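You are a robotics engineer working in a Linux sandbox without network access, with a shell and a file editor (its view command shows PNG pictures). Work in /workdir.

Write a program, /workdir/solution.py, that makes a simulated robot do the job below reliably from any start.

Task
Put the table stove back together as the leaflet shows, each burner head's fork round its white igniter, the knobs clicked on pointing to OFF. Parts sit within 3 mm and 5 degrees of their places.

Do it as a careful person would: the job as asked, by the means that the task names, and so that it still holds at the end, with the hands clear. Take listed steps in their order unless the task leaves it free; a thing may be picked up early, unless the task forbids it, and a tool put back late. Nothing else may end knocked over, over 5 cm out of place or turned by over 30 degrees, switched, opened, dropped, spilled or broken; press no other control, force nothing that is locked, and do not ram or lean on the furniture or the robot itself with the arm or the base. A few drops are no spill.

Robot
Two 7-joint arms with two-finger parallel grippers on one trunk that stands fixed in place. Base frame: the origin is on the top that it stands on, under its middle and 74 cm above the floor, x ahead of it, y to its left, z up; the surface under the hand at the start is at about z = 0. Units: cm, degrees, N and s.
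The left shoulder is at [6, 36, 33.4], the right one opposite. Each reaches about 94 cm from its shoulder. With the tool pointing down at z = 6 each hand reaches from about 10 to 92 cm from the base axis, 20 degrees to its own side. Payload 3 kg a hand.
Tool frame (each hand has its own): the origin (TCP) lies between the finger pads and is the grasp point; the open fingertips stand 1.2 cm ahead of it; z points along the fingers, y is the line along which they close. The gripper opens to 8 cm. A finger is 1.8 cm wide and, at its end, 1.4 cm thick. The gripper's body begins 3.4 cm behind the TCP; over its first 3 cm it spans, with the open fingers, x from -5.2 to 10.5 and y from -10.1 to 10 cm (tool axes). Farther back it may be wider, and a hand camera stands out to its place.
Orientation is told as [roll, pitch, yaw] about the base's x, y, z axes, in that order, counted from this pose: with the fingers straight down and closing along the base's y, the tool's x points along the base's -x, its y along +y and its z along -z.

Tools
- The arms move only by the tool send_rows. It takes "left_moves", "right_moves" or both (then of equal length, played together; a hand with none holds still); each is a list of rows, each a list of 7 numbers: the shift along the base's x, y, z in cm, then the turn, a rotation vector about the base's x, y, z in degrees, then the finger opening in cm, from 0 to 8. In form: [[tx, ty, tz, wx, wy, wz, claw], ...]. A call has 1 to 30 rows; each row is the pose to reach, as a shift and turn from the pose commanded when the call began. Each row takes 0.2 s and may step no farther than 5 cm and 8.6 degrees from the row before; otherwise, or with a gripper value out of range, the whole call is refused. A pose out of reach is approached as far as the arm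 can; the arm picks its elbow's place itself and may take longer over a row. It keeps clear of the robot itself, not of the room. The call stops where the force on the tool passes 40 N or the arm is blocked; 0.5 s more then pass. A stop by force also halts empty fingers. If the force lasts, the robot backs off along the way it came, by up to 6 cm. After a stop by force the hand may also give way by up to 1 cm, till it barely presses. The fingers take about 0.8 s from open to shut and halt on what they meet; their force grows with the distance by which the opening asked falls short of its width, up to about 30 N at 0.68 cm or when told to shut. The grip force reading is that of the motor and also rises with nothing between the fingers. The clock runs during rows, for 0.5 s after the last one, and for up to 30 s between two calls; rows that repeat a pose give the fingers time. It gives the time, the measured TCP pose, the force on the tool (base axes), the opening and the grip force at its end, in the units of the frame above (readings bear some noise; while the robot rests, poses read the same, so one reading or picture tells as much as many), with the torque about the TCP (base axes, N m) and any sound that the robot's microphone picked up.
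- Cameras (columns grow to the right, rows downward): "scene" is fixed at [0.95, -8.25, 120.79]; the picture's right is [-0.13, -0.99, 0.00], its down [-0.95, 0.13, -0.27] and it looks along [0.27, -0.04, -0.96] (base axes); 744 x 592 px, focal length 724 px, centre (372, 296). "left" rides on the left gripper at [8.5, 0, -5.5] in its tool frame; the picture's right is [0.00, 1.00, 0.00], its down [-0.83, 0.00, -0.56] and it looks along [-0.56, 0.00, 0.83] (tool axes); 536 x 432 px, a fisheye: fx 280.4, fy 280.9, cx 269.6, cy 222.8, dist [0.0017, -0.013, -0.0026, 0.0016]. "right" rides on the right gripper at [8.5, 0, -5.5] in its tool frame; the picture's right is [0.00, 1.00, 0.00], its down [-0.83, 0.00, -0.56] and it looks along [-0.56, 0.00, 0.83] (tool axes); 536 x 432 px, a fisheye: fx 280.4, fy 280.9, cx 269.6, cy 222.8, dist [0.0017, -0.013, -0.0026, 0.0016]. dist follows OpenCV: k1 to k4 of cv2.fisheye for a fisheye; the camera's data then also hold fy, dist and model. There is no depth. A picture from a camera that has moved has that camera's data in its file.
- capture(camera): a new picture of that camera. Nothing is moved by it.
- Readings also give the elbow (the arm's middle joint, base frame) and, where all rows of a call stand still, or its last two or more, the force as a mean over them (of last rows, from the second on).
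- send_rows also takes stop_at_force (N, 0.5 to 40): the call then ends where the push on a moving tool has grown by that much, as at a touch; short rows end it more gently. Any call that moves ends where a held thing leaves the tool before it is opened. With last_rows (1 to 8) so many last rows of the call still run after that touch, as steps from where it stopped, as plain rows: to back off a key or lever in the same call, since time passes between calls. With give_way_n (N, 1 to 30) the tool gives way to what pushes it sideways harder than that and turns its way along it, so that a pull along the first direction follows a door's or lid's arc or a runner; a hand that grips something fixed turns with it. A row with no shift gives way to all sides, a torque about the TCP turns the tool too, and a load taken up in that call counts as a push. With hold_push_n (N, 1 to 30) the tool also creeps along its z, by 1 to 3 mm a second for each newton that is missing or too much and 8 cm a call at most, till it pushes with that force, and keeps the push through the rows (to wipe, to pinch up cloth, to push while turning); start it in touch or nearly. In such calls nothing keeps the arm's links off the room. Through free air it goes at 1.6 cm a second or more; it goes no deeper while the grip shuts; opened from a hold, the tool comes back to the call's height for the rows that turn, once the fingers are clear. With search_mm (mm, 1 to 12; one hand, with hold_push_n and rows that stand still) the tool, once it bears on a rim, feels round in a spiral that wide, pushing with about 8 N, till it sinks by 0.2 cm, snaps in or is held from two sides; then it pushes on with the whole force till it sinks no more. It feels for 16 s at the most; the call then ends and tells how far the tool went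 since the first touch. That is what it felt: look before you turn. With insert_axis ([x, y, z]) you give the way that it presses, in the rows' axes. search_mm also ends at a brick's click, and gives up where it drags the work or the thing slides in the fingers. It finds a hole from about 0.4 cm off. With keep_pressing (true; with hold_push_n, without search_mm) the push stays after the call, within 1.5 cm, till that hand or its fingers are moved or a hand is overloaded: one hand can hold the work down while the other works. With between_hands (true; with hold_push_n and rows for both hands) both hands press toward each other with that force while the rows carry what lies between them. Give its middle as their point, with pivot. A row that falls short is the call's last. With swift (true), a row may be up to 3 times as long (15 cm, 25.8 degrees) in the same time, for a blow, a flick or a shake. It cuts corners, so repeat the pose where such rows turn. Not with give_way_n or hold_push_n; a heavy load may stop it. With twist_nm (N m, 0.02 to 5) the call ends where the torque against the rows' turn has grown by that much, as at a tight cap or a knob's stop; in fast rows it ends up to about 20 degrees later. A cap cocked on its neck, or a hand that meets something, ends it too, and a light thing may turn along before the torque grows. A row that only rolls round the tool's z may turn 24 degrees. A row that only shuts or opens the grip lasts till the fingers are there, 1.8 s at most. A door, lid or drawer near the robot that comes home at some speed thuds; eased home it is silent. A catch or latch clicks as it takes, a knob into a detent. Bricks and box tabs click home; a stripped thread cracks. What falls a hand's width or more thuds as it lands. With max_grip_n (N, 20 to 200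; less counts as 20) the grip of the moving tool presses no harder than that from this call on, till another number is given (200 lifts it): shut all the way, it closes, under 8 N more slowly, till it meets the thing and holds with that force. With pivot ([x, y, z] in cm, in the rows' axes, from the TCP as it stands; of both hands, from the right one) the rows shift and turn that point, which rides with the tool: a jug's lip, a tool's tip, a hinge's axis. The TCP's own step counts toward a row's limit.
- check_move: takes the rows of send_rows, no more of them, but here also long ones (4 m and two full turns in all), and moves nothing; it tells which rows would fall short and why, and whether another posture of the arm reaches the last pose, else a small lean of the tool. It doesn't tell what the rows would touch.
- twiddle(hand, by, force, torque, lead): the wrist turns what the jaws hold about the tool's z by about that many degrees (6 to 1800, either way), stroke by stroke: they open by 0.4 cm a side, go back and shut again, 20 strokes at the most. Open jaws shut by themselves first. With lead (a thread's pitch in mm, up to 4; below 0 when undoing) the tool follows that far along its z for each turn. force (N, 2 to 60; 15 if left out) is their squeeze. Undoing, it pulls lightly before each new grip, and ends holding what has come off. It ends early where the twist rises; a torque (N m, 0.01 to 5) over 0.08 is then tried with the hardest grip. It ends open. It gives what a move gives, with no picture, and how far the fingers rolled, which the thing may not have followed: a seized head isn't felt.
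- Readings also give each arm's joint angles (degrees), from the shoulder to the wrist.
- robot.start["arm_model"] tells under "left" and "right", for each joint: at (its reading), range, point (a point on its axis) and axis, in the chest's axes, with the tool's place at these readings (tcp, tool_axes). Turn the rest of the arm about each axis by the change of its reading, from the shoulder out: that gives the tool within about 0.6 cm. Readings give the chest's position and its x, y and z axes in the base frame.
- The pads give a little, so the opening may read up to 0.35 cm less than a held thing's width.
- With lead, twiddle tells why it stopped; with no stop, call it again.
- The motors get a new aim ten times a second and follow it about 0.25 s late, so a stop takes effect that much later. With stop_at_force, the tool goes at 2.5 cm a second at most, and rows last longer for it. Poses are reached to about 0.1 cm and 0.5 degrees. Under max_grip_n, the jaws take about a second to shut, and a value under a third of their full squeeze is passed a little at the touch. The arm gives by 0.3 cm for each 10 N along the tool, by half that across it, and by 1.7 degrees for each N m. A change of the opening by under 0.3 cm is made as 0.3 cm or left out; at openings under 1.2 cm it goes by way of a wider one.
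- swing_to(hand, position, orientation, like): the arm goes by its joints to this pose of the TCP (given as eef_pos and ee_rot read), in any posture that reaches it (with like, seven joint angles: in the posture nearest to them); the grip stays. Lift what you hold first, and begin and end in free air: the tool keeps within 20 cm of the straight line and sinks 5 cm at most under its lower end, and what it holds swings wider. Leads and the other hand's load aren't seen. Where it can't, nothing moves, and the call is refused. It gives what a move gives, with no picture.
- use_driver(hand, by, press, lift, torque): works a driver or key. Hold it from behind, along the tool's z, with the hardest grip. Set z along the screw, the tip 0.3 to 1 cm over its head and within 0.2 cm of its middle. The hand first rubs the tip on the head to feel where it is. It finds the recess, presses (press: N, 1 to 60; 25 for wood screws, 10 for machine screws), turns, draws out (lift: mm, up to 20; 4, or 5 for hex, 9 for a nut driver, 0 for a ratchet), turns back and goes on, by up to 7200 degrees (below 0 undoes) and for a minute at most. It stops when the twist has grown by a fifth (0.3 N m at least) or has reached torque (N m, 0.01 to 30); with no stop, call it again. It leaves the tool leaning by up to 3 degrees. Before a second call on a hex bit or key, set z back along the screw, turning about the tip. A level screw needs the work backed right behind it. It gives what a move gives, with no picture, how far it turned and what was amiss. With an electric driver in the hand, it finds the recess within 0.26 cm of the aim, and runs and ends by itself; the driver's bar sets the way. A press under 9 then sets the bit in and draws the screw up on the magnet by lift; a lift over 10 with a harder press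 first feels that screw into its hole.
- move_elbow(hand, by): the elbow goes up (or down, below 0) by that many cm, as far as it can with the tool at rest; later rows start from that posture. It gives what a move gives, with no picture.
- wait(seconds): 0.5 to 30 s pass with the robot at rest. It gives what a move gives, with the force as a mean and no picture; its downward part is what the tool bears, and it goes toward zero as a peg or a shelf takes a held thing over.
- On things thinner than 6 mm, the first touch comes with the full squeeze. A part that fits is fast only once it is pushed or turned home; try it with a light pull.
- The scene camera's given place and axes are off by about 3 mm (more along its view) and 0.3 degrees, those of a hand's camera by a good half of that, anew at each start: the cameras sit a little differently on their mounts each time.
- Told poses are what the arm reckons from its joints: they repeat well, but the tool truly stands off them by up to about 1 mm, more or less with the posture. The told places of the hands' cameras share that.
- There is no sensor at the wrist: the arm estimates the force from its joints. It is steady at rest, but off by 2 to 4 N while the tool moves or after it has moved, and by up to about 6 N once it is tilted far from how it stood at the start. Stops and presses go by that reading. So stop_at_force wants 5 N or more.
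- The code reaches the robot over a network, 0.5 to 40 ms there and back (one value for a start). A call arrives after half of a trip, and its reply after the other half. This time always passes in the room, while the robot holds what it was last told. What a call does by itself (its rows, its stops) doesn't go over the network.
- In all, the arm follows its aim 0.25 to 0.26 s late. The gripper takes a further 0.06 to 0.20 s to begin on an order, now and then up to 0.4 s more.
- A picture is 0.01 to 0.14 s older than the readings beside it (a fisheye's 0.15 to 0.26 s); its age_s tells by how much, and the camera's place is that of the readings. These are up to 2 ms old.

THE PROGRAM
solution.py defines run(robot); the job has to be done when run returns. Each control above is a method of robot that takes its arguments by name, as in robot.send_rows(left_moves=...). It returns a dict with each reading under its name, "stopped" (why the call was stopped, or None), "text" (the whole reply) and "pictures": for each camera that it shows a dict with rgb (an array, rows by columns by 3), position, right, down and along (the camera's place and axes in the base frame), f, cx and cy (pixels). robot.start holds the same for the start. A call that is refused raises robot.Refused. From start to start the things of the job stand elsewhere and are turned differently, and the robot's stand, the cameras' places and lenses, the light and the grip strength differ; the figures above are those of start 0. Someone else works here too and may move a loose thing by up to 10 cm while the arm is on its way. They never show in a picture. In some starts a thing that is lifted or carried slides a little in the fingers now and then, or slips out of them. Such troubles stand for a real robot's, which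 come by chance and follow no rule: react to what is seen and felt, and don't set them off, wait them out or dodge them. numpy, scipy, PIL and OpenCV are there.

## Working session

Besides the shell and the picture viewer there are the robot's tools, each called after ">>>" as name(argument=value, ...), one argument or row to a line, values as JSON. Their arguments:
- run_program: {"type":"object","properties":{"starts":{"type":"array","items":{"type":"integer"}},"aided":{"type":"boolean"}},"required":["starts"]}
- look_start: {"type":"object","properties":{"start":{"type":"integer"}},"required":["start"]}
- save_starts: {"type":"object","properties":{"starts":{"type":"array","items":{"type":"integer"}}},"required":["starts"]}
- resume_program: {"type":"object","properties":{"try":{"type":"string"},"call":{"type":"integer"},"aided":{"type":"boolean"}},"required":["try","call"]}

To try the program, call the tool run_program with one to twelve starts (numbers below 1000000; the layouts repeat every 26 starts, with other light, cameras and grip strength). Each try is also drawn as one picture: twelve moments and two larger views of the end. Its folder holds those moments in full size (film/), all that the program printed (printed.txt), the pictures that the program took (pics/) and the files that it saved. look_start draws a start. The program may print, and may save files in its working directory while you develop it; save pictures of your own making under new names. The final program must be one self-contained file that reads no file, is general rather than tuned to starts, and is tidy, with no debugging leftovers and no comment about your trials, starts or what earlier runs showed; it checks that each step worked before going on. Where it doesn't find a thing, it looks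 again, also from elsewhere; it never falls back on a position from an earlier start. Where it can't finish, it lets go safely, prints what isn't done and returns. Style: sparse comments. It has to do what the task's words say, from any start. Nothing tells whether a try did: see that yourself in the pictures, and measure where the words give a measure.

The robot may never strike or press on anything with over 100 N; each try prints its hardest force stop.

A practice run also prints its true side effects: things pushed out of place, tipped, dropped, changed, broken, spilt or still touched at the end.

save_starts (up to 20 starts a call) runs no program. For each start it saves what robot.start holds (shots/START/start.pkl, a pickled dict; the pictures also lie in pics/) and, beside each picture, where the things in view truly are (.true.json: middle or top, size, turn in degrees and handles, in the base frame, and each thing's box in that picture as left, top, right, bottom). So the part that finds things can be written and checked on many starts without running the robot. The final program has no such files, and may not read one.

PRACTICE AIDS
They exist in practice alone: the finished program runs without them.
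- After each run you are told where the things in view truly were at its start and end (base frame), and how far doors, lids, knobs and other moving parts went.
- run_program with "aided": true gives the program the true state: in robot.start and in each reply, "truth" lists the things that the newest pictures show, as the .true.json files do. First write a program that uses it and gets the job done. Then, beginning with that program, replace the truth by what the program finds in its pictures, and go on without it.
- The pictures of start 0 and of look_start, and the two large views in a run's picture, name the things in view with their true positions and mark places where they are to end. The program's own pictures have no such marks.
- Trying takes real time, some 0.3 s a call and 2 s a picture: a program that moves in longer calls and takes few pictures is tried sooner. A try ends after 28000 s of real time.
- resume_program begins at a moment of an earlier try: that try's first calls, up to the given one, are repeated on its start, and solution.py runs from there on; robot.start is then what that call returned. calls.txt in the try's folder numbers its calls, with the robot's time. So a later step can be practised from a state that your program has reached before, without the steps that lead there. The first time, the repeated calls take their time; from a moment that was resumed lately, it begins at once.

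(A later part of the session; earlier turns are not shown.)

```bash
cd /workdir/dev && cat p2_parts.py p2f_find.py
```

```text
# ---------------------------------------------------------------- the stove and its parts
# A part's frame has its origin under its middle and x towards its igniter hole, fork or pointer.
# The stove's frame has its origin on the table, x towards its back.

STOVE_X, STOVE_Y, TOP = 11.0, 19.0, 6.0
BURNERS = {"large": (2.7, 6.55, 9.7), "small": (2.0, 5.25, -10.3)}
JET_X, SPINDLE_X, SPINDLE_Y = 2.0, -8.0, 3.6
BODY = [Box((-STOVE_X, STOVE_X), (-STOVE_Y, STOVE_Y), (0.8, TOP), 0.6)]
JETS = [Ring(0, 0.7, TOP, TOP + 1.7, 0, JET_X, y) for head, pan, y in BURNERS.values()]
IGNITERS = [Ring(0, 0.26, TOP, TOP + 1.45, 0, JET_X + head + 0.8, y) for head, pan, y in BURNERS.values()]
SPINDLES = [Ring(0, 0.3, TOP, TOP + 1.33, 0.3, SPINDLE_X, y) for y in (SPINDLE_Y, -SPINDLE_Y)]
STOVE = BODY + JETS + IGNITERS
SHEET, SHEET_LEAN = [Box((0, 0.05), (-21, 21), (0.3, 29.7))], frame(turn=about(1, 27))
ALL_ROUND = range(0, 360, 15)
DETOUR = 30


class Grip:
    """A way to take a part: the hand is turned by angle, its fingertips meet at site, width apart.
    With a drawback of DETOUR it only serves to bring the part to where it can be taken better."""

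    def __init__(self, angle, site, width, drawback=0.0):
        self.angle, self.site, self.width, self.drawback = angle, site, width, drawback
        self.opening = min(8.0, max(2.4, width + 1.5))

    def tool(self, lean):
        x, y, z = self.site
        c, s = np.cos(np.radians(lean)), np.sin(np.radians(lean))
        return flat(0, 0, 0, self.angle) @ hand_pose(x - 0.8 * s, y, z + 0.9 * abs(s) + TIP * c, 0, lean)


class Part:
    """body is what is round about a part, key what shows how it is turned; it is alike again after period degrees."""

    def __init__(self, name, kind, seat, grips, body, key=(), period=0):
        self.name, self.kind, self.seat, self.grips = name, kind, seat, grips
        self.body, self.key, self.shape, self.period = body, list(key), body + list(key), period
        corners = np.vstack([solid.edges(9 * UP) for solid in self.shape])
        self.radius, self.height = norm(corners[:, :2]).max(), corners[:, 2].max()
        self.pose, self.fitted = None, False

    def post(self):
        """An upright cylinder round the part: x, y, radius, top."""
        top = apply(self.pose, np.vstack([circle(self.radius, z, 8) for z in (0, self.height)]))[:, 2].max()
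        return (*self.pose[:2, 3], self.radius, top)

    def balls(self):
        ring = np.vstack([circle(self.radius - 0.9, 0.8, int(self.radius * 3)), [(0, 0, 0.8)]])
        return np.column_stack([ring, np.full(len(ring), 1.1)])


def across(radius, z, drawback=0):
    return [Grip(angle, (0, 0, z), 2 * radius, drawback) for angle in ALL_ROUND]


def burner_parts(size):
    head, pan, y = BURNERS[size]

    def part(title, kind, z, *more):
        return Part(f"{size} {title}", kind, flat(JET_X, y, TOP + z), *more)

    # A finger right beside the igniter hole would hide it from the camera.
    rim = [Grip(a, (0, s * (pan - 0.13), 0.36), 0.26, max(0, 3 - abs(wrap(a + 50 * s)) / 25))
           for a in ALL_ROUND for s in (1, -1)]
    dish = [Ring(pan - 0.26, pan, 0, 1.4), Ring(0.82, pan - 0.26, 0, 0.3)]
    forked = [Grip(a + b, (0, 0, 0.12), 2 * head, (180 - a) / 90) for a in (180, 0) for b in range(-30, 31, 15)]
    forked += [Grip(s * 90, (0, -s * 0.65, 0.12), 2 * head + 1.3, 3 if pan - head > 3.5 else DETOUR) for s in (1, -1)]
    forked += across(head - 0.87, 1.35, DETOUR)
    fork = [Box((head - 0.2, head + 1.27), (s * 0.45, s * 0.8), (0, 0.88)) for s in (1, -1)]
    by_prong = [Grip(a, (s * (head + 1.7), 0, 3.4), 0.56, s + 1) for a in range(45, 360, 90) for s in (-1, 1)]
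    prongs = [Box((inner, pan + 1.03), (-0.28, 0.28), zs, yaw=yaw) for yaw in range(45, 360, 90)
              for inner, zs in ((pan + 0.45, (0.78, 4.15)), (head + 0.35, (4.15, 5.2)))]
    return [
        part("drip pan", "pan", 0, rim, dish, [Ring(0.43, 0.43, 0, 0.3, x=head + 0.8)], 360),
        part("burner head", "head", 0.3, forked,
             [Ring(0.78, head - 0.03, 0, 1.27), Ring(0.78, head - 0.87, 1.27, 1.8)], fork, 360),
        part("flame crown", "crown", 1.6, across(head + 0.1, 0.12), [Ring(head - 0.7, head + 0.07, 0, 1.2, 0.03)]),
        part("burner cap", "cap", 2.2, across(head + 0.2, 0.12),
             [Ring(0, head + 0.19, 0.6, 1.4, 0.33), Ring(0, head - 0.9, 0, 0.6)]),
        part("pan support", "support", 0, by_prong, [Ring(pan + 0.25, pan + 0.92, 0, 0.78)], prongs, 90)]


def stove_parts():
    """The parts in the leaflet's order."""
    parts = [part for pair in zip(burner_parts("large"), burner_parts("small")) for part in pair]
    parts.append(Part("coffee pot ring", "ring", raised(parts[-1].seat, 4.5), across(2.8, 0.12),
                      [Ring(1.77, 2.2, 0, 1.2), Ring(2.1, 2.78, 0.72, 1.14)]))
    by_fin = [Grip(a, (0, 0, z), 1.0, 4 * (z - 1.52)) for a in (0, 180) for z in (1.52, 2.0)]
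    by_fin += [Grip(a, (x, 0, 1.9), 1.0, DETOUR) for a in (0, 180) for x in (-1.2, 1.2)]
    fin = [Box((-1.72, 1.72), (-0.51, 0.51), (1.33, 2.8), 0.28), Box((0.1, 1.5), (-0.14, 0.14), (2.8, 2.82))]
    return parts + [Part("gas knob", "knob", flat(SPINDLE_X, y, TOP + 0.1), by_fin + across(1.8, 0.2, DETOUR),
                         [Ring(0, 1.77, 0, 1.33, 0.06)], fin, 360) for y in (SPINDLE_Y, -SPINDLE_Y)]


# ---------------------------------------------------------------- finding things

def sweep(views, shape, pose, steps, blur, tail=np.eye(4), screens=()):
    """The best of the poses that steps along x, y and about z lead to, and its score."""
    poses = pose @ nudges(np.insert(steps, [2, 2, 2], 0, axis=1))
    scores, weights = 0, 1e-9
    for view in views:
        trace = Trace(view, shape, pose @ tail, screens, 120)
        scores = scores + trace.share * np.concatenate(
            [trace.scores(poses[i:i + 4000] @ tail, blur) for i in range(0, len(poses), 4000)])
        weights += trace.share
    return poses[scores.argmax()], scores.max() / weights


def find_stove(views, near, far, screens=()):
    pose, _ = sweep(views, BODY, near, grid((far[0], 1), (far[1], 1), (far[2], 4)), 3.5)
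    pose, _ = sweep(views, BODY + JETS, pose, grid((1.6, 0.2), (1.6, 0.2), (4, 1)), 1.3, screens=screens)
    return refine(views, BODY + JETS, pose, (1, 1, 0, 0, 0, 2), screens)


def find_leaflet(views, stove):
    """The middle of the leaflet's lower edge, x towards the back; unseen, it may be right behind the stove."""
    near = flat(*apply(stove, (STOVE_X + 6, 0, 0)))
    pose, score = sweep(views, SHEET, near, grid((5.5, 0.5), (9, 0.5), (8, 2)), 2, SHEET_LEAN, [(BODY, stove)])
    return pose if score > 0.3 else stove @ flat(STOVE_X + 2, 0)


def find_wall(views, within):
    """Where the table ends at the right, beyond y = within."""
    line = [Box((12, 66), (-1, 0), (-1, 0))]
    ys = np.arange(within, within - 45, -0.25)
    poses = nudges(np.outer(ys, np.eye(6)[1]))
    scores = np.mean([Trace(view, line, poses[60]).scores(poses, 1.3) for view in views], 0)
    return ys[np.argmax(scores > 0.8 * scores.max())] if scores.max() > 0.2 else within - 3


def round_spots(view, parts, z, screens):
    """Places where circles of the parts' sizes show, for parts that stand at height z."""
    step, eye = 0.15, view.camera[:3, 3]
    span = np.arange(-0.9 * (eye[2] - z) - 8, 0.9 * (eye[2] - z) + 8, step)
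    points = np.stack(np.broadcast_arrays(eye[0] + span, eye[1] + span[:, None], z + 1.1), -1)
    pixels = view.project(points)
    faint = 1.5 * view.faint * step * view.focal[0] / (eye[2] - z)
    field = edge_field(edge_tensor(sample(view.image, pixels)), 1, faint) * view.inside(pixels)[..., None]
    spots = []
    for part in parts:
        radius = max(ring.outer for ring in part.body) / step - 0.6
        offsets = np.stack(np.meshgrid(*[np.arange(-int(radius) - 3, int(radius) + 4)] * 2), -1)
        band = np.exp(-(norm(offsets) - radius) ** 2)
        kernel = doubled(unit(offsets)) * (band / band.sum())[..., None]
        score = sum(cv2.filter2D(field[..., i], -1, kernel[..., i]) for i in (0, 1))
        peaks = (score > 0.3) & (score == cv2.dilate(score, np.ones((11, 11))))
        seen = view.sees(points[peaks], screens)
        spots += [(s, part, flat(x, y, z)) for s, (x, y, _) in zip(score[peaks][seen], points[peaks][seen])]
    return spots


def colour(view, pose, points):
    return np.median(sample(view.image, view.project(apply(pose, points))), 0)


def turn_to_fit(view, part, pose, screens, far=180):
    """The pose turned about its own z, by far degrees at most, so that the part's key shows best."""
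    far = min(far, part.period / 2)
    yaws, scores = np.arange(-far, far, 1.5), []
    for group in np.array_split(yaws, len(yaws) // 31 + 1):
        trace = Trace(view, part.shape, pose @ flat(0, 0, 0, group.mean()), screens, 150, part.key)
        scores.append(trace.scores(pose @ nudges(np.outer(group, np.eye(6)[5]))) * trace.share ** 0.25)
    return pose @ flat(0, 0, 0, yaws[(np.concatenate(scores) - 0.02 * abs(yaws) / far).argmax()])


def settle(view, part, pose, spread, screens=(), tail=np.eye(4)):
    """Fit a part that may be shifted and tilted any way from pose @ tail. Gives its pose and score."""
    pose, score = hunt([view], part.shape, pose, spread, screens, tail)
    if part.period == 360:
        pose = turn_to_fit(view, part, pose, screens, 15)
        pose, score = refine([view], part.shape, pose, (0.05, 0.05, 0.05, 1, 1, 2), screens, reaches=(2, 1.5))
    return pose, score


def match(view, part, pose, far, screens):
    """Fit a part that stands within far of a pose, however it is turned. Gives its pose and score."""
    pose = pose @ nudge(search(view, part.body, pose, far, screens))
    if part.key:
        pose = turn_to_fit(view, part, pose, screens)
    spread = (0.3, 0.3, 0, 0, 0, 5 * bool(part.key))
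    pose, score = refine([view], part.shape, pose, spread, screens, reaches=(2, 1.5))
    if part.kind == "knob":
        stripe = np.linspace((0.5, 0, 2.82), (1.3, 0, 2.82), 5)
        if colour(view, pose, stripe)[0] < colour(view, pose, stripe * (-1, 1, 1))[0]:
            pose, score = refine([view], part.shape, pose @ flat(0, 0, 0, 180), spread, screens, reaches=(2, 1.5))
    return pose, score


def colour_suits(view, part, pose):
    """From 0.5 to 1: only the crowns are of brass."""
    _, green, blue = colour(view, pose, circle(part.body[0].outer - 0.45, part.body[0].top, 24))
    brass = np.clip(((green - blue) / (green + 0.03) - 0.2) / 0.2, 0, 1)
    return 1 - 0.5 * abs(brass - (part.kind == "crown"))


def find_parts(views, parts, screens):
    """Pose and score of each part that the views show on the table."""
    groups = []
    for _, part, pose in sorted((s for v in views for s in round_spots(v, parts, 0, screens)), key=lambda s: -s[0]):
        group = next((g for g in groups if apart(next(iter(g.values())), pose) < 2), None)
        if group is None:
            groups.append({part: pose})
        else:
            group.setdefault(part, pose)
    groups = groups[:len(parts) + 14]
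    scores = np.zeros((len(parts), len(groups)))
    for (i, part), (j, group) in product(enumerate(parts), enumerate(groups)):
        if part in group:
            pose = group[part]
            worth = np.array([v.scale(pose[:3, 3]) * Trace(v, part.body, pose, screens).share ** 2 for v in views])
            best = [k for k in np.argsort(-worth)[:2] if worth[k] > 2]
            fits = [match(views[k], part, pose, 0.6 + 0.15 * part.radius, screens) for k in best]
            if fits:
                marks = [score * colour_suits(views[k], part, pose) for k, (pose, score) in zip(best, fits)]
                group[part], scores[i, j] = fits[0][0], np.average(marks, weights=worth[best] ** 2)
                scores[i, j] += 0.3 * (part.pose is not None and apart(part.pose, group[part]) < 1)
    pairs = zip(*linear_sum_assignment(np.maximum(scores, 0.42), maximize=True))
    return {parts[i]: (groups[j][parts[i]], scores[i, j]) for i, j in pairs if scores[i, j] > 0.42}


def align_camera(hand, views, stove):
    """Fit how a hand's camera sits on its mount, from views of the stove. Gives the stove's pose and score."""
    def relatives(v):
        return [inverse(view.camera @ nudge(v)) @ stove @ nudge(v[6:]) @ nudge(v[12 + 6 * i:])
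                for i, view in enumerate(views)]

    traces, scores = [], []
    for view in views:
        pose, score = refine([view], STOVE, stove, (0.5, 0.5, 0.3, 0.4, 0.4, 1), start=search(view, STOVE, stove, 1.5),
                             reaches=(6, 4, 3, 2, 1.5))
        traces.append(Trace(view, STOVE, pose))
        traces[-1].snap(inverse(view.camera) @ pose, 2)
        scores.append(score)
    spread = [0.3] * 3 + [0.15] * 3 + [0.5, 0.5, 0.02, 0.03, 0.03, 1] + [0.03, 0.03, 0.01, 0.04, 0.04, 0.04] * len(views)
    v = adjust(traces, relatives, spread, np.zeros(len(spread)), (30,), snap=False)
    v = adjust(traces, relatives, spread, v, (2, 1.5, 1.5))
    if min(scores) > 0.5:
        hand.mount = hand.mount @ nudge(v)
    return stove @ flat(*v[6:8], 0, v[11]), min(scores)
```

```bash
cd /workdir/dev && cat p3_arm.py
```

```text
# ---------------------------------------------------------------- arms and room

UPPER, FORE, CRANK, WRIST, HAND = 31.6, 38.4, 8.25, 8.8, 20.7
PARKED = np.array([0, -35, 0, 125, 0, 90, 0.0])
JOINT_WEIGHT = np.array([1.0, 1.3, 0.8, 1.0, 0.5, 0.6, 0.25])

# Balls (x, y, z, radius) that cover each link of the right arm; the left arm is its mirror image.
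FOOT = [(0, 0, -31, 7.3), (0, 0, -26, 6.3), (0, 0, -21.4, 7.7), (-8, 3, -30, 6.5), (-8, -3, -30, 6.5)]
LINKS = [
    [(0, 0, -16, 5.8), (0, -1, -11, 5.8), (0, -4, -5, 5.8), (0, -7.4, 0, 5.6), (0, -2, 0, 5.6)],
    [(0, 7.4, 0, 5.6), (0, 2, 0, 5.6), (0, 4, 6, 5.8), (0, 1, 12, 5.8), (0, 0, 18, 5.7)],
    [(-8.3, 0, -9, 5.7), (-5, 2, -5, 5.8), (0, 5.6, 0, 5.6), (0, 1, 0, 5.6)],
    [(0, -5.6, 0, 5.6), (-4, -2, 5, 5.8), (-8.3, 0, 10, 5.7)],
    [(0, 0, -23, 5.7), (0, 4, -18, 5), (0, 7.5, -13, 3.5), (0, 8.5, -7, 3.9), (0, 8.3, 0, 4.9), (0, 4, 0, 4.9)],
    [(0, -1, 0, 4.9), (-4.5, 0, 0, 4.8), (-8.8, 0, -4, 4.6), (-8.8, 0, 1, 4.6)],
    [(0, 0, -15, 4.6), (0, 0, -12, 4.4), (0, 7.3, -13, 2.8), (0, -7.3, -13, 2.8),
     (-3.9, 0, -5.2, 1.6), (-3.9, 0, -7.4, 1.6), (9, 0, -6.4, 2), (5.5, 0, -8, 1.3)]
    + [(0, y, z, r) for y in np.linspace(-8.2, 8.2, 7) for z, r in ((-5.7, 2.5), (-9.2, 2.9))],
]
MAST = np.array([(0, 0, 2.5, 5.0), (0, 0, 9.5, 3.4), (-5, 0, 10, 3.5), (-9, 0, 10, 3.5), (-14, 0, 90, 12)]
                + [(3.6 - 0.27 * z, 0, z, 2.8) for z in range(14, 84, 5)])


def finger_balls(gap):
    return np.array([(x, side * (gap / 2 + y), z, r) for side in (1, -1)
                     for x, y, z, r in ((0.3, 0.7, 0, 0.8), (-0.3, 0.7, 0, 0.8), (0, 1.1, -0.9, 1.15), (0, 2, -2.4, 1.4))])


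def ball_gaps(a, b):
    """Distances between the surfaces of balls a (..., n, 4) and b (..., m, 4)."""
    p, q = a[..., :3], b[..., :3]
    square = dot(p, p)[..., :, None] + dot(q, q)[..., None, :] - 2 * p @ np.swapaxes(q, -1, -2)
    return np.sqrt(np.maximum(square, 0)) - a[..., :, None, 3] - b[..., None, :, 3]


def outside(*excess):
    """Signed distance from a body, given by how far a point lies beyond each pair of its faces."""
    e = np.stack(np.broadcast_arrays(*excess), -1)
    return norm(np.maximum(e, 0)) + np.minimum(e.max(-1), 0)


class Arm:
    """Kinematics. Postures q are in the right arm's sense of turning; q * sign are the readings."""

    def __init__(self, start, name):
        model = start["arm_model"][name]
        self.name = name
        self.shoulder = np.add(model["point"][0], start["chest position"])
        self.side = np.sign(self.shoulder[1])
        self.sign = np.where(np.arange(7) % 2, 1.0, np.sign(model["axis"][0][2]))
        limits = np.sort(np.array(model["range"]) * self.sign[:, None], 1)
        self.low, self.high = limits[:, 0] + 2, limits[:, 1] - 2
        self.links = [np.array(link, float) * (1, -self.side, 1, 1) for link in LINKS]
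        self.foot = np.array(FOOT, float) + np.append(self.shoulder, 0)

    def chain(self, q):
        turns = [about(2, q[..., 0])]
        for i in range(1, 7):
            turns.append(turns[-1] @ about(2 - i % 2, q[..., i]))
        elbow = self.shoulder + turns[2] @ (CRANK, 0, UPPER)
        wrist = elbow + turns[3] @ (-CRANK, 0, FORE)
        tool = wrist + turns[5] @ (-WRIST, 0, HAND)
        return [self.shoulder + 0 * elbow] * 2 + [elbow, elbow, wrist, wrist, tool], turns

    def tool(self, q):
        places, turns = self.chain(q)
        return frame(places[6], turns[6])

    def balls(self, q, extra):
        places, turns = self.chain(q)
        out = []
        for place, turn, link in zip(places, turns, self.links[:6] + [np.vstack([self.links[6], extra])]):
            p = place[..., None, :] + link[:, :3] @ np.swapaxes(turn, -1, -2)
            out.append(np.concatenate([p, np.broadcast_to(link[:, 3:], p.shape[:-1] + (1,))], -1))
        return np.concatenate(out, -2)

    def postures(self, pose, step=2.0):
        """All postures that reach a pose, the last joint being stepped through its range."""
        def angle(a, b, axis):
            return np.arctan2(dot(np.cross(a, b), axis), dot(a, b))

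        last = np.arange(self.low[6] + 0.01, self.high[6], step)
        sixth = pose[:3, :3] @ about(2, -last)
        z, axis6 = pose[:3, 2], sixth[:, :, 1]
        d = pose[:3, 3] - HAND * z + WRIST * sixth[:, :, 0] - self.shoulder
        l1, l2 = np.hypot(UPPER, CRANK), np.hypot(FORE, CRANK)
        found = []
        with np.errstate(invalid="ignore", divide="ignore"):
            bend = (np.arccos((dot(d, d) - l1 ** 2 - l2 ** 2) / (2 * l1 * l2))
                    + np.arctan2(CRANK, UPPER) + np.arctan2(CRANK, FORE))[:, None]
            rise = np.arctan2(CRANK + FORE * np.sin(bend) - CRANK * np.cos(bend),
                              UPPER + FORE * np.cos(bend) + CRANK * np.sin(bend))
            d = unit(d)
            across = axis6 - dot(axis6, d)[:, None] * d
            c = (dot(axis6, d) / norm(across))[:, None] / np.tan(bend - rise)
            for way in (1, -1):
                n = c * unit(across) + way * np.sqrt(1 - c * c) * np.cross(d, unit(across))
                upper = np.cos(rise) * d + np.sin(rise) * n
                fore = np.cos(bend - rise) * d - np.sin(bend - rise) * n
                axis4 = np.cross(n, d)
                for lean in (1, -1):
                    first = np.arctan2(lean * upper[:, 1], lean * upper[:, 0])
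                    axis2 = np.stack([-np.sin(first), np.cos(first), 0 * first], 1)
                    found.append(np.degrees(np.stack(
                        [first, lean * np.arccos(upper[:, 2]), angle(axis2, axis4, upper), bend[:, 0],
                         angle(axis4, axis6, fore), angle(fore, z, axis6), np.radians(last)], 1)))
            q = np.concatenate(found)
            return q[((q > self.low) & (q < self.high)).all(1)]

    def awkwardness(self, q):
        slack = np.minimum(q - self.low, self.high - q)
        return (((np.maximum(0, 1 - slack / (12, 12, 12, 5, 12, 12, 15))) ** 2).sum(-1) * 2
                + (q[..., 2] / 60) ** 2 + np.abs(q[..., 4]) / 90 + (np.maximum(0, 50 - q[..., 3]) / 12) ** 2)


class Space:
    """What one arm, with its fingers and its load, has to keep clear of."""
    SELF, WALL, THING = 2.0, 0.8, 0.3
    ROOMY = (1.7, 1.7, 1.2, 1.2, 1.2)

    def __init__(self, arm, others, wall, stove, leaflet, posts, extra):
        self.arm, self.wall, self.stove, self.leaflet, self.extra = arm, wall, stove, leaflet, extra
        self.others = np.vstack([MAST, others])
        self.posts = np.array(list(posts) + [(0, 0, 1, 0)], float)
        self.ends = np.cumsum([len(link) for link in arm.links])

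    def clearances(self, q):
        """Room to spare from the own shoulder, the rest of the robot, the walls, the stove and the parts."""
        balls = self.arm.balls(q, self.extra)
        moving, hand = balls[..., self.ends[0]:, :], balls[..., self.ends[3] + 2:, :]
        body = balls[..., self.ends[3] + 2:self.ends[6], :]
        own = np.minimum(ball_gaps(hand, balls[..., :self.ends[1], :]).min((-1, -2)),
                         ball_gaps(hand, self.arm.foot).min((-1, -2)))
        robot = ball_gaps(moving, self.others).min((-1, -2))
        x, y, z, r = np.moveaxis(moving, -1, 0)
        back = np.inf if self.leaflet is None else self.leaflet[0, 3] + 19.5
        walls = (np.minimum(y - self.wall, back - x) - r).min(-1)
        x, y, z, r = np.moveaxis(hand, -1, 0)
        posts = outside(np.hypot(x[..., None] - self.posts[:, 0], y[..., None] - self.posts[:, 1]) - self.posts[:, 2],
                        z[..., None] - self.posts[:, 3])
        mast_plate = outside(x - 7.3, abs(y) - 2.6, abs(z - 9.7) - 0.95)
        things = np.minimum((np.minimum(posts.min(-1), mast_plate) - r).min(-1), (body[..., 2] - body[..., 3]).min(-1))
        if self.stove is None:
            stove = (z - r - 18).min(-1)
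        else:
            x, y, z = np.moveaxis(apply(inverse(self.stove), hand[..., :3]), -1, 0)
            box = outside(abs(x) - STOVE_X, abs(y) - STOVE_Y, z - TOP)
            x, y, z = np.moveaxis(apply(inverse(self.leaflet), hand[..., :3]), -1, 0)
            leaflet = outside((0.51 * z - x - 0.8) / 1.12, abs(y) - 21.8, z - 27)
            stove = (np.minimum(box, leaflet) - r).min(-1)
        return np.stack([own - self.SELF, robot - self.SELF, walls - self.WALL, stove - self.THING,
                         things - self.THING], -1)

    def cost(self, q):
        room = self.clearances(q)
        tight = np.maximum(0, 1 - room / (2.5, 2.5, 2.5, 1.2, 1.2)) ** 2 @ (14, 14, 2, 2, 2)
        return np.where(room.min(-1) > 0, self.arm.awkwardness(q) + tight, np.inf)

    def reach(self, poses, near=None):
        """The best run of like postures through neighbouring poses, and its cost."""
        runs, total = None, 0.0
        for pose in poses[::-1]:
            q = self.arm.postures(pose)
            if not len(q):
                return None, np.inf
            if runs is None:
                awkward = self.arm.awkwardness(q)
                q = q[awkward < awkward.min() + 8]
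                runs = q[::len(q) // 60 + 1, None]
            else:
                jump = norm((runs[:, :1] - q) * JOINT_WEIGHT)
                runs = np.concatenate([q[jump.argmin(1), None], runs], 1)
                total = total + np.where(jump.min(1) < 30, (jump.min(1) / 30) ** 2, np.inf)
            total = total + self.cost(runs[:, 0]) / len(poses)
            runs, total = runs[np.isfinite(total)], total[np.isfinite(total)]
            if not len(runs):
                return None, np.inf
        if near is not None:
            total = total + norm((runs[:, 0] - near) * JOINT_WEIGHT) / 60
        return runs[total.argmin()], total.min()

    def passable(self, a, b, least, lean, floor):
        q = np.linspace(a, b, int(np.abs(b - a).max() / 1.5) + 2)
        places, turns = self.arm.chain(q)
        height = places[6][:, 2]
        return ((self.clearances(q) > least).all() and -turns[6][:, 2, 2].max() > np.cos(np.radians(lean))
                and height.min() > max(floor, height[[0, -1]].min() - 3) and height.max() < height[[0, -1]].max() + 4)

    def relax(self, path, cruise):
        """Pull a path taut, clear of everything, with the tool upright and near the cruising height."""
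        def faults(q):
            places, turns = self.arm.chain(q)
            high = places[6][..., 2:] - cruise[:, None]
            return np.concatenate([np.maximum(0, 2.5 - self.clearances(q)) * 12, turns[6][..., :2, 2] * 45,
                                   np.minimum(0.8 * high, 4 * high)], -1)

        def energy(p):
            return (faults(p[1:-1]) ** 2).sum() + ((np.diff(p, axis=0) * JOINT_WEIGHT) ** 2).sum()

        n = len(path) - 2
        spring = np.kron(2 * np.eye(n) - np.eye(n, k=1) - np.eye(n, k=-1), np.diag(JOINT_WEIGHT ** 2))
        damping, best = 0.3, energy(path)
        for _ in range(30):
            f = faults(path[1:-1] + np.vstack([np.zeros(7), 0.2 * np.eye(7)])[:, None])
            slope = np.moveaxis(f[1:] - f[0], 0, 1) / 0.2
            pull = (slope @ f[0][..., None])[..., 0] - np.diff(path, 2, axis=0) * JOINT_WEIGHT ** 2
            stiff = spring.copy()
            for i in range(n):
                stiff[7 * i:7 * i + 7, 7 * i:7 * i + 7] += slope[i] @ slope[i].T
            trial = path.copy()
            trial[1:-1] -= np.linalg.solve(stiff + damping * np.eye(7 * n), pull.ravel()).reshape(n, 7)
            trial[1:-1] = np.clip(trial[1:-1], self.arm.low, self.arm.high)
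            now = energy(trial)
            if 0 <= best - now < 0.002 * best:
                break
            path, best, damping = (trial, now, damping / 2) if now < best else (path, best, damping * 5 + 0.1)
        return path

    def route(self, a, b, lean):
        """Postures to swing through from a to b, or None."""
        ends = self.clearances(np.array([a, b])).min(0)
        tools = [self.arm.tool(a), self.arm.tool(b)]
        lean += max(tilt_of(t @ DOWN) for t in tools)
        roomy, least = np.minimum(ends - 0.3, self.ROOMY), np.minimum(ends - 0.3, 0)
        floor = min(t[2, 3] for t in tools)
        floor -= 3 if floor > 12 else 0.5
        if self.passable(a, b, roomy, lean, floor):
            return [b]
        chance = np.random.default_rng(0)
        n = int(np.clip(np.abs((b - a) * JOINT_WEIGHT).max() / 5, 8, 22))
        for attempt in range(10):
            via = (a + b) / 2 + chance.normal(size=7) * min(attempt, 4) * (8, 8, 8, 8, 15, 10, 20)
            via = np.clip(via, self.arm.low, self.arm.high)
            path = np.vstack([np.linspace(a, via, n // 2 + 1), np.linspace(via, b, n // 2 + 1)[1:]])
            cruise = np.linspace(tools[0][2, 3], tools[1][2, 3], len(path))[1:-1] + min(attempt, 4) * 1.5
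            path = self.relax(path, cruise)
            allowed = lean + 3 * attempt
            if all(self.passable(p, q, least, allowed, floor) for p, q in zip(path, path[1:])):
                stops, i, room = [], 0, self.clearances(path)
                while i < len(path) - 1:
                    i = next((j for j in range(len(path) - 1, i + 1, -1) if self.passable(
                        path[i], path[j], (room[i:j + 1].min(0) - 0.3).clip(least, self.ROOMY), allowed, floor)), i + 1)
                    stops.append(path[i])
                return stops
        return None
```

```bash
cd /workdir/dev && cat p4_hand.py
```

```text
class Hand:
    """One arm with its gripper and camera. hold is the pose of the load in the tool's frame."""

    def __init__(self, job, name):
        self.job, self.robot, self.name = job, job.robot, name
        self.arm = Arm(job.robot.start, name)
        self.claw, self.load, self.grip, self.hold = min(8.0, self.gap), None, None, None
        self.mount = inverse(self.pose) @ camera_pose(job.robot.start["pictures"][name])

    def reading(self, what):
        return np.array(self.job.reply[self.name + "_" + what], float)

    @property
    def pose(self):
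        turn = Rotation.from_euler("xyz", self.reading("ee_rot"), degrees=True)
        return frame(self.reading("eef_pos"), turn.as_matrix()) @ DOWN

    @property
    def q(self):
        return self.reading("joint angles") * self.arm.sign

    @property
    def gap(self):
        return float(self.reading("finger_gap"))

    @property
    def parked(self):
        return np.abs(self.q - PARKED).max() < 6

    def call(self, control, **arguments):
        try:
            self.job.reply = getattr(self.robot, control)(**arguments)
        except self.robot.Refused as reason:
            raise Refusal(f"the {self.name} arm refused a move: {reason}")
        stopped = self.job.reply["stopped"]
        if self.load and stopped and "left the tool" in stopped:
            raise Slip(f"the {self.load.name} slipped out of the fingers")
        return stopped

    def swing(self, q, halvings=4):
        """Go to a posture by the joints. A swing that is refused is halved, a short one is made by rows."""
        tool = self.arm.tool(q)
        turn = Rotation.from_matrix((tool @ DOWN)[:3, :3]).as_euler("xyz", degrees=True)
        try:
            stopped = self.call("swing_to", hand=self.name, position=tool[:3, 3].tolist(), orientation=turn.tolist(),
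                                like=(q * self.arm.sign).tolist())
        except Refusal:
            if np.abs(q - self.q).max() > 25 and halvings:
                for stop in ((self.q + q) / 2, q):
                    self.swing(stop, halvings - 1)
                return
            stopped = self.move(tool, 2)
        if stopped or norm((self.pose - tool)[:3, 3]) > 1.5:
            raise Trouble(f"the {self.name} arm was stopped on its way")

    def move(self, target, step=1.0, **options):
        """Go straight to a pose; tells why the move was stopped, if it was."""
        now = self.pose
        change = np.concatenate([target[:3, 3] - now[:3, 3], turn_vector(target @ inverse(now))])
        n = int(min(30, max(norm(change[:3]) / step, norm(change[3:]) / 4) + 1))
        return self.send([change * (i + 1) / n for i in range(n)], **options)

    def send(self, steps, **options):
        rows = [[*map(float, step), self.claw] for step in steps]
        return self.call("send_rows", **{self.name + "_moves": rows}, **options)

    def fingers(self, opening):
        self.claw = float(opening)
        self.send(np.zeros((3, 6)))

    def look(self):
        self.call("wait", seconds=0.5)
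        return View(self.robot.capture(camera=self.name)["pictures"][self.name], self)
```

```bash
cd /workdir/dev && cat p5_job.py dbg.py
```

```text
# ---------------------------------------------------------------- the job

CRUISE = 13.5
HOVERS = [(0, CRUISE), (7, CRUISE), (0, 0)]
LEANS = [(0,), (12, -12), (22, -24), (-36, 6, -6), (-46, 33)]
LOOKOUTS = [(56, -6), (56, -38), (30, -38), (28, -4), (30, 36), (56, 36)]
ELSEWHERE = [(0, 0), (-7, 7), (6, -3)]
RESTS_ON = {"crown": "head", "cap": "crown", "ring": "support"}


class Job:
    def __init__(self, robot):
        self.robot, self.reply = robot, robot.start
        self.hands = [Hand(self, "right"), Hand(self, "left")]
        self.parts = stove_parts()
        self.stove, self.leaflet, self.wall = None, None, -52.0

    # ---- moving about

    def other(self, hand):
        return self.hands[hand is self.hands[0]]

    def space(self, hand, skip=(), opening=None):
        """The room as it is now or, given an opening, as it will be for that hand with the other one parked."""
        other, extra = self.other(hand), finger_balls(opening or hand.gap)
        if hand.load and not opening:
            balls = hand.load.balls()
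            extra = np.vstack([extra, np.column_stack([apply(hand.hold, balls[:, :3]), balls[:, 3]])])
        posts = [p.post() for p in self.parts if p.pose is not None and p is not hand.load and p not in skip]
        if self.stove is not None:
            posts += [(*apply(self.stove, pin.middle)[:2], pin.outer, pin.top) for pin in JETS + IGNITERS
                      if not any(norm(p.seat[:2, 3] - pin.middle[:2]) < 4 for p in skip)]
        others = np.vstack([other.arm.balls(PARKED if opening else other.q, finger_balls(8)), other.arm.foot])
        return Space(hand.arm, others, self.wall, self.stove, self.leaflet, posts, extra)

    def travel(self, hand, q, skip=()):
        if np.abs(q - hand.q).max() < 0.3:
            return
        stops = self.space(hand, skip).route(hand.q, q, 12 if hand.load else 30)
        if stops is None:
            raise Trouble(f"there is no free way for the {hand.name} arm")
        for stop in stops:
            hand.swing(stop)

    def park(self, hand):
        if not hand.parked:
            self.travel(hand, PARKED)

    def look_from(self, hand, pose):
        self.park(self.other(hand))
        if hand.claw < 8:
            hand.fingers(8)
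        run, _ = self.space(hand).reach([pose], hand.q)
        if run is not None:
            self.travel(hand, run[0])
        return hand.look()

    # ---- looking

    def screens(self, *but):
        things = [(BODY, self.stove), (SHEET, self.leaflet @ SHEET_LEAN)]
        return things + self.fittings(*but)

    def fittings(self, *but):
        return [(p.shape, p.pose) for p in self.parts if p.fitted and p not in but]

    def overview(self, dx, dy):
        return [self.look_from(self.hands[y > 0], hand_pose(x + dx, y + dy, 34, 0, -20)) for x, y in LOOKOUTS]

    def explore(self):
        """Find the stove, the room round it and the parts, and align both cameras on the stove."""
        for hand in self.hands:
            self.park(hand)
        for shift in ELSEWHERE:
            views = self.overview(*shift)
            stove, score = find_stove(views[::3], flat(40, -5), (16, 26, 20))
            if score > 0.45:
                break
        else:
            raise Trouble("the stove is not to be seen")
        self.stove, self.leaflet = stove, find_leaflet(views, stove)
        for hand in self.hands[::-1]:
            side = hand.arm.side
            for rise in (0, 3):
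                close = [self.look_from(hand, self.stove @ hand_pose(x, side * y, z + rise, side * yaw))
                         for x, y, z, yaw in ((-3, 0, 24, 0), (2, 4, 17, -90), (2, -4, 17, 90))]
                stove, score = align_camera(hand, close, self.stove)
                if score > 0.5:
                    self.stove = stove
                    break
            else:
                raise Trouble(f"the {hand.name} camera does not show the stove clearly")
        self.take_stock(views)
        places = [p.pose[1, 3] - p.radius - 1 for p in self.parts if p.pose is not None]
        self.wall = find_wall(views[1:3], min(places + [-48]))

    def take_stock(self, views):
        loose = [p for p in self.parts if not p.fitted]
        found = find_parts(views, loose, self.screens())
        for part in loose:
            part.pose = found[part][0] if part in found else None

    def seek(self, part):
        for shift in ELSEWHERE:
            views = self.overview(*shift)
            stove, score = find_stove(views[::3], self.stove, (11, 11, 16))
            if score > 0.45 and apart(stove, self.stove) > 1:
                self.shift_stove(stove)
            self.take_stock(views)
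            if part.pose is not None:
                return
        raise Trouble(f"the {part.name} is not to be seen")

    def shift_stove(self, pose):
        for part in self.parts:
            if part.fitted:
                part.pose = pose @ inverse(self.stove) @ part.pose
        self.stove = pose

    def locate(self, hand, part, close):
        """Look at a part that is about to be taken; tells whether it lies as it was thought to."""
        view, before, screens = hand.look(), part.pose, self.screens(part)
        if not close and Trace(view, part.shape, before, screens).share < 0.4:
            return True
        if tilt_of(before) > 2:
            pose, score = settle(view, part, before, (0.15, 0.15, 0.1, 2, 2, 2), screens)
        elif close:
            start = search(view, part.shape, before, 0.4, screens)
            pose, score = refine([view], part.shape, before, (0.1, 0.1, 0, 0, 0, 1.5), screens, start)
        else:
            pose, score = match(view, part, before, 1.8, screens)
        if score < 0.3:
            part.pose = None
            raise Trouble(f"the {part.name} is no longer where it was")
        part.pose = pose
        return apart(pose, before) < 1 and abs(wrap(yaw_of(pose) - yaw_of(before))) < 12

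    def inspect(self, hand, view):
        """See how the load sits in the fingers."""
        pose, score = settle(view, hand.load, view.tool, (0.35, 0.08, 0.3, 4, 12, 4), tail=hand.hold)
        if score < 0.42:
            raise Trouble(f"the {hand.load.name} does not show in the fingers")
        hand.hold = inverse(view.tool) @ pose

    def sight_stove(self, view, screens):
        start = search(view, STOVE, self.stove, 0.6, screens)
        pose, score = refine([view], STOVE, self.stove, (0.12, 0.12, 0, 0, 0, 0.12), screens, start)
        if score < 0.3:
            raise Trouble("the stove is not where it was")
        self.shift_stove(pose)

    def sight(self, hand, view):
        """See where the load belongs: on the stove, but centred on what it will rest on."""
        part, held = hand.load, [(hand.load.shape, view.tool @ hand.hold)]
        self.sight_stove(view, self.fittings() + held)
        seat = self.stove @ part.seat
        for base in self.stack(part.seat):
            if base.kind == RESTS_ON.get(part.kind):
                pose, score = refine([view], base.shape, base.pose, (0.08, 0.08, 0, 0, 0, 1), self.fittings(base) + held)
                base.pose = pose if score > 0.4 else base.pose
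                seat[:2, 3] += 0.75 * (base.pose - seat)[:2, 3]
        return seat

    def verify(self, part, view):
        """See whether a part that has been let go sits in its place."""
        self.sight_stove(view, self.fittings(part) + [(part.shape, part.pose)])
        seat = self.stove @ part.seat
        seat = seat @ flat(0, 0, 0, yaw_of(part.pose) - yaw_of(seat) - self.twist(part, part.pose))
        pose, score = settle(view, part, seat, (0.2, 0.2, 0.15, 4, 4, 3), self.fittings(part))
        off = inverse(seat) @ pose
        play = 10 if part.kind in ("pan", "head") else 4.5  # once they are down, the igniter holds these in line
        part.fitted = (score > 0.33 and apart(pose, seat) < 0.26 and off[2, 3] < 0.2 and tilt_of(pose) < 4
                       and abs(self.twist(part, pose)) < play)
        if not part.fitted:
            part.pose = pose if score > 0.33 else None
            raise Trouble(f"the {part.name} does not sit right")
        part.pose = flat(*pose[:2, 3], seat[2, 3], yaw_of(pose))

    def twist(self, part, pose):
        return wrap(yaw_of(pose) - yaw_of(self.stove @ part.seat), part.period) if part.period else 0

    # ---- planning

    def stack(self, place):
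        """The fitted parts at a place on the stove."""
        return [p for p in self.parts if p.fitted and apart(p.seat, place) < 3]

    def around(self, part):
        """The part and what it lies on."""
        return [part] + self.stack(inverse(self.stove) @ part.pose)

    def pick_poses(self, part, tool, ahead=0, height=CRUISE):
        down = part.pose @ tool
        above = part.post()[3] + 0.7 + TIP - down[2, 3]
        return [flat(ahead, 0, max(height - part.pose[2, 3], 6.5)) @ down, raised(down, max(above, 1.5)), down]

    def pick_run(self, hand, part, grip, lean):
        """The postures that bring the fingers down to a part, and their cost."""
        space = self.space(hand, self.around(part), grip.opening)
        for i, hover in enumerate(HOVERS if part.pose[0, 3] < 28 else HOVERS[:1]):
            run, cost = space.reach(self.pick_poses(part, grip.tool(lean), *hover), hand.q)
            if run is not None:
                break
        return run, cost + 2 * i

    def place_poses(self, part, seat, tool):
        down = seat @ tool
        aside = unit((seat - down)[:2, 3]) * (part.radius + 1.5) * (part.kind == "pan")
        return [flat(*aside, 6.5) @ down, raised(down, 2.6), down]

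    def place_run(self, hand, part, grip, tool, near=None):
        """The best turn of the part about its seat, the postures that bring it there, and their cost."""
        space = self.space(hand, [part] + self.stack(part.seat), grip.opening)
        if part.period:
            yaws = np.arange(0, 360, part.period)
        else:
            yaws = np.arange(0, 360, 90 if part.kind == "ring" else 30) - yaw_of(tool @ DOWN)
        options = [(yaw, *space.reach(self.place_poses(part, self.stove @ part.seat @ flat(0, 0, 0, yaw), tool), near))
                   for yaw in yaws]
        return min(options, key=lambda option: option[2])

    def plan(self, part, failed):
        """The hand, grip and lean that suit both where the part lies and where it belongs."""
        best, least = None, np.inf
        for level, leans in enumerate(LEANS):
            for hand, lean in product(self.hands, leans):
                placing = {}
                for grip in part.grips:
                    down = part.pose @ grip.tool(lean)
                    cost = grip.drawback + 1.5 * level + 0.5 * hand.parked
                    cost += sum(2 + 3 * (norm(turn_vector(inverse(pose) @ down)) < 35) for by, pose in failed if by is hand)
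                    if cost < least:
                        cost += self.pick_run(hand, part, grip, lean)[1]
                    if cost < least and grip.drawback < DETOUR:
                        key = grip.site, grip.angle % (part.period or 1)
                        if key not in placing:
                            placing[key] = self.place_run(hand, part, grip, grip.tool(lean))[2]
                        cost += min(placing[key], DETOUR)
                    if cost < least:
                        best, least = (hand, grip, lean), cost
            if least < 7 + level:
                break
        if best is None:
            raise Trouble(f"there is no way to grip the {part.name}")
        return best

    def free_spots(self, part):
        """Places on the table with room for a part and the gripper, the best first."""
        spots = grid((20, 2), (44, 2)) + (38, 0)
        x, y, _ = apply(inverse(self.stove), np.pad(spots, ((0, 0), (0, 1)))).T
        posts = np.array([p.post() for p in self.parts if p.pose is not None and p is not part]
                         + [(0, 0, 10, 0)] + [(*hand.arm.shoulder[:2], 14, 0) for hand in self.hands])
        room = np.minimum((norm(spots[:, None] - posts[:, :2]) - posts[:, 2]).min(1), spots[:, 1] - self.wall - 5)
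        room = np.minimum(room, outside(-x - STOVE_X, abs(y) - STOVE_Y - 3) - 1) - part.radius
        order = np.argsort(0.08 * norm(spots - self.stove[:2, 3]) + 0.04 * norm(spots - part.pose[:2, 3]) - room.clip(max=8))
        return spots[order[room[order] > 0.5]]

    # ---- handling

    def pick(self, part, hand, grip, lean):
        """Take a part up; gives False if it lies otherwise than was planned for."""
        tool, skip = grip.tool(lean), self.around(part)
        self.park(self.other(hand))
        hand.fingers(grip.opening)
        for close in (False, True):
            run, _ = self.pick_run(hand, part, grip, lean)
            if run is None:
                raise Trouble(f"the {part.name} is out of reach")
            if not close or np.abs(run[0] - hand.q).max() > 8:
                self.travel(hand, run[0])
            if close:
                self.travel(hand, run[1], skip)
            if not self.locate(hand, part, close):
                return False
        hover, above, down = self.pick_poses(part, tool)
        hand.move(above)
        touched = hand.move(down, 0.3, stop_at_force=8)
        if norm((hand.pose - down)[:3, 3]) > 0.3:
            raise Trouble(f"the fingers did not get down to the {part.name}")
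        if touched:
            hand.move(raised(hand.pose, 0.08))
        hand.fingers(0)
        if abs(hand.gap + 0.15 - grip.width) > 0.45:
            hand.fingers(grip.opening)
            raise Trouble(f"the fingers missed the {part.name}")
        hand.load, hand.grip, hand.hold = part, grip, inverse(hand.pose) @ part.pose
        if hand.move(raised(hand.pose, 3), 0.5):
            raise Trouble(f"the {part.name} did not come up")
        self.travel(hand, run[0], skip)
        self.inspect(hand, hand.look())
        if tilt_of(hand.pose @ hand.hold) > tilt_of(part.pose) + 20:
            raise Trouble(f"the {part.name} hangs askew")
        return True

    def let_go(self, hand):
        part, hand.load = hand.load, None
        part.pose = hand.pose @ hand.hold
        hand.fingers(min(8, max(1.6, hand.grip.width + 0.8)))
        hand.move(raised(hand.pose, 7), 1.2)

    def lower(self, hand, down):
        """Lower the load till it touches; tells how far above the pose down the hand stays."""
        hand.move(raised(down, -0.5), 0.15, stop_at_force=6)
        return hand.pose[2, 3] - down[2, 3]

    def click(self, hand, down, high):
        """Push a knob home on its spindle; tells whether it clicked."""
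        heard = self.reply["text"]
        if high > 0.5:
            hand.send(np.zeros((3, 6)), hold_push_n=14, search_mm=3, insert_axis=[0, 0, -1])
            heard += self.reply["text"]
        for force in (20, 30):
            if "snap" not in heard and hand.pose[2, 3] - down[2, 3] < 0.5:
                hand.move(raised(hand.pose, -1.6), 0.1, stop_at_force=force)
                heard += self.reply["text"]
        return "snap" in heard

    def place(self, hand, part):
        skip = self.stack(part.seat)
        for _ in range(3):
            yaw, run, _ = self.place_run(hand, part, hand.grip, inverse(hand.hold), hand.q)
            if run is None or hand.grip.drawback >= DETOUR:
                raise Trouble(f"the {part.name} has to be taken another way")
            self.travel(hand, run[0])
            view = hand.look()
            self.inspect(hand, view)
            seat, hold = self.sight(hand, view) @ flat(0, 0, 0, yaw), hand.hold
            hand.move(raised(seat, 2.6) @ inverse(hold), 1.5)
            self.inspect(hand, hand.look())
            down = seat @ inverse(hand.hold)
            hand.move(raised(down, 2.4))
            high = self.lower(hand, down)
            if self.click(hand, down, high) if part.kind == "knob" else high < 0.3:
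                self.let_go(hand)
                return self.verify(part, hand.look())
            hand.move(raised(down, 4))
            self.inspect(hand, hand.look())
        raise Trouble(f"the {part.name} does not go home")

    def set_down(self, hand):
        """Put the load on a free place on the table."""
        part, space = hand.load, self.space(hand, [hand.load], hand.grip.opening)
        tool = inverse(hand.hold)
        for spot, tool in product(self.free_spots(part)[:120:4], (tool, hand.grip.tool(0))):
            downs = [flat(*spot, 0, yaw) @ tool for yaw in range(0, 360, 45)]
            runs = [space.reach([raised(down, CRUISE), raised(down, 4), down], hand.q) for down in downs]
            (run, cost), down = min(zip(runs, downs), key=lambda option: option[0][1])
            if cost < 12:
                self.travel(hand, run[0])
                if not hand.move(raised(down, 2), 0.5, stop_at_force=6):
                    self.lower(hand, down)
                self.let_go(hand)
                part.pose = flat(*part.pose[:2, 3], 0, yaw_of(part.pose))
                return
        raise Trouble(f"there is no room to put the {part.name} down")

    def recover(self, slipped):
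        """Get both hands empty and clear of the things."""
        for hand in self.hands:
            try:
                if hand.pose[2, 3] < CRUISE + 1:
                    hand.move(raised(hand.pose, CRUISE + 1.5 - hand.pose[2, 3]))
                if hand.load and not slipped:
                    self.set_down(hand)
            except Slip:
                slipped = True
            if hand.load and slipped:
                hand.load.pose, hand.load = None, None

    def fit(self, part):
        failed = []
        for _ in range(9):
            if part.pose is None:
                self.seek(part)
            try:
                hand, grip, lean = self.plan(part, failed)
                failed.append((hand, part.pose @ grip.tool(lean)))
                if self.pick(part, hand, grip, lean):
                    return self.place(hand, part)
                failed.pop()
            except Trouble as trouble:
                print(f"Trying again: {trouble}.")
                self.recover(isinstance(trouble, Slip))
        raise Trouble(f"the {part.name} could not be fitted")

    def assemble(self):
        try:
            self.explore()
            for part in self.parts:
                self.fit(part)
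        except Trouble as trouble:
            print(f"Stopping: {trouble}.")
        for hand in self.hands:
            try:
                self.park(hand)
            except Trouble as trouble:
                print(f"Not parked: {trouble}.")
        left = [part.name for part in self.parts if not part.fitted]
        print("Not done: " + ", ".join(left) + "." if left else "The stove is together.")


def run(robot):
    Job(robot).assemble()


# ======== development trace (not part of the final program)
import pickle, time, traceback, builtins
LOG, TRACE, SHORT, STATE = [], open('trace.txt', 'w'), [], dict(truth=[], job=None, tag='', part=None)
np.set_printoptions(precision=2, suppress=True, linewidth=200)
def note(*a):
    builtins.print('%6.1f' % STATE['job'].reply['t'], *a, file=TRACE, flush=True)
def print(*a):
    note('>>', *a); SHORT.append('%d ' % STATE['job'].reply['t'] + ' '.join(map(str, a)).replace('Trying again: the ', ''))
def truth_pose(t):
    p = flat(t['centre'][0], t['centre'][1], t['foot_top_z'][0], t['yaw'] + 90)
    return p @ flat(-0.75 * ('table stove' in t['name']), 0)
def versus(part, pose):
    if pose is None: return 'none'
    c = apply(pose, (0.65 * (part.kind == 'head'), 0, part.height / 2))
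    T = [t for t in STATE['truth'] if t['name'] == part.name]
    if not T: return 'at %s tilt %.0f' % (c, tilt_of(pose))
    t = min(T, key=lambda t: norm(c - t['centre']))
    return 'err %s yaw %.1f tilt %.1f/%s true %s' % (c - t['centre'], wrap(yaw_of(pose) - t['yaw'] - 90, part.period) if part.period else 0, tilt_of(pose), t['tilt'], t['centre'])
def look(self):
    self.call('wait', seconds=0.5)
    r = self.robot.capture(camera=self.name); pic = dict(r['pictures'][self.name]); v = View(pic, self)
    STATE['truth'] = r.get('truth', []); job = self.job
    pic['png'] = cv2.imencode('.png', pic.pop('rgb'))[1]; v.index = len(LOG)
    LOG.append(dict(tag=[f.name for f in traceback.extract_stack()[-3:-1]], part=STATE['part'], cam=self.name, pic=pic, truth=STATE['truth'], tool=self.pose, gap=self.gap,
                    t=job.reply['t'], hold=self.hold if self.load else None, mount=self.mount, stove=job.stove, leaflet=job.leaflet, wall=job.wall,
                    parts=[(p.pose, p.fitted) for p in job.parts], q=self.q))
    return v
Hand.look = look
def spy(owner, name, after):
    f = getattr(owner, name) if owner else globals()[name]
    def g(*a, **k):
        t = time.process_time(); r = f(*a, **k); after(r, time.process_time() - t, *a, **k); return r
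    setattr(owner, name, g) if owner else globals().__setitem__(name, g)
_call = Hand.call
def call(self, control, **a):
    try:
        return _call(self, control, **a)
    except Refusal as e:
        note('   REFUSED', control, str(e)[:200], self.q.round(), np.round(a.get('like', [0]) * self.arm.sign)); SHORT.append('refused'); raise
    finally:
        r = self.job.reply; s = r['stopped']
        extra = [l for l in r['text'].split('\n') if not l.startswith(('t:', 'left_', 'right_', 'chest', 'head pan', 'truth', 'stopped')) and 'joints allow' not in l]
        if s or extra: note('    ', control, self.name, self.pose[:3, 3], 'F', r[self.name + '_ft_force'], 'gap', self.gap, '|', s and s.split('): ')[-1][:70], '|', str(extra)[:300])
Hand.call = call
def caller(): return traceback.extract_stack()[-4].name
spy(None, 'settle', lambda r, dt, v, part, *a, **k: note('  #%d' % v.index, caller(), part.name, '%.2f' % r[1], versus(part, r[0]), 'gap', v.hand.gap))
spy(None, 'match', lambda r, dt, v, part, *a, **k: caller() == 'locate' and note('  #%d' % v.index, 'match', part.name, '%.2f' % r[1], versus(part, r[0])))
def after_refine(r, dt, views, shape, pose, *a, **k):
    if caller() in ('locate', 'sight', 'sight_stove'): d = inverse(pose) @ r[0]; note('  #%d' % views[0].index, caller(), '%.2f' % r[1], 'moved', d[:2, 3], '%.2f' % yaw_of(d))
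spy(None, 'refine', after_refine)
spy(None, 'find_stove', lambda r, dt, *a: note('stove', r[0][:2, 3], '%.1f score %.2f cpu %.1f' % (yaw_of(r[0]), r[1], dt)))
spy(None, 'align_camera', lambda r, dt, h, *a: note('align', h.name, r[0][:2, 3], '%.2f score %.2f' % (yaw_of(r[0]), r[1]), h.mount[:3, 3]))
spy(None, 'find_wall', lambda r, dt, *a: note('wall', r, 'leaflet', STATE['job'].leaflet[:2, 3]))
spy(None, 'find_parts', lambda r, dt, *a: note('parts cpu %.0f' % dt, [(p.name[0] + p.kind, v[0][:2, 3].round().tolist(), round(float(v[1]), 2)) for p, v in r.items()]))
def after_plan(r, dt, job, part, failed):
    STATE['part'] = part.name; note('PLAN', part.name, part.pose[:3, 3], r[0].name, r[1].angle, np.array(r[1].site), r[2], 'cpu %.1f' % dt)
spy(Job, 'plan', after_plan)
spy(Job, 'lower', lambda r, dt, *a: note('  high %.2f' % r))
spy(Job, 'verify', lambda r, dt, job, part, v: note('FITTED', part.name, (inverse(job.stove @ part.seat) @ part.pose)[:2, 3], '%.1f' % job.twist(part, part.pose)))
def run(robot):
    job = STATE['job'] = Job(robot)
    try:
        job.assemble()
    except Exception:
        note(traceback.format_exc()); SHORT.append('CRASH ' + traceback.format_exc()[-400:])
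    finally:
        pickle.dump(LOG, open('log.pkl', 'wb'))
        builtins.print(' | '.join(SHORT)[:900])
```

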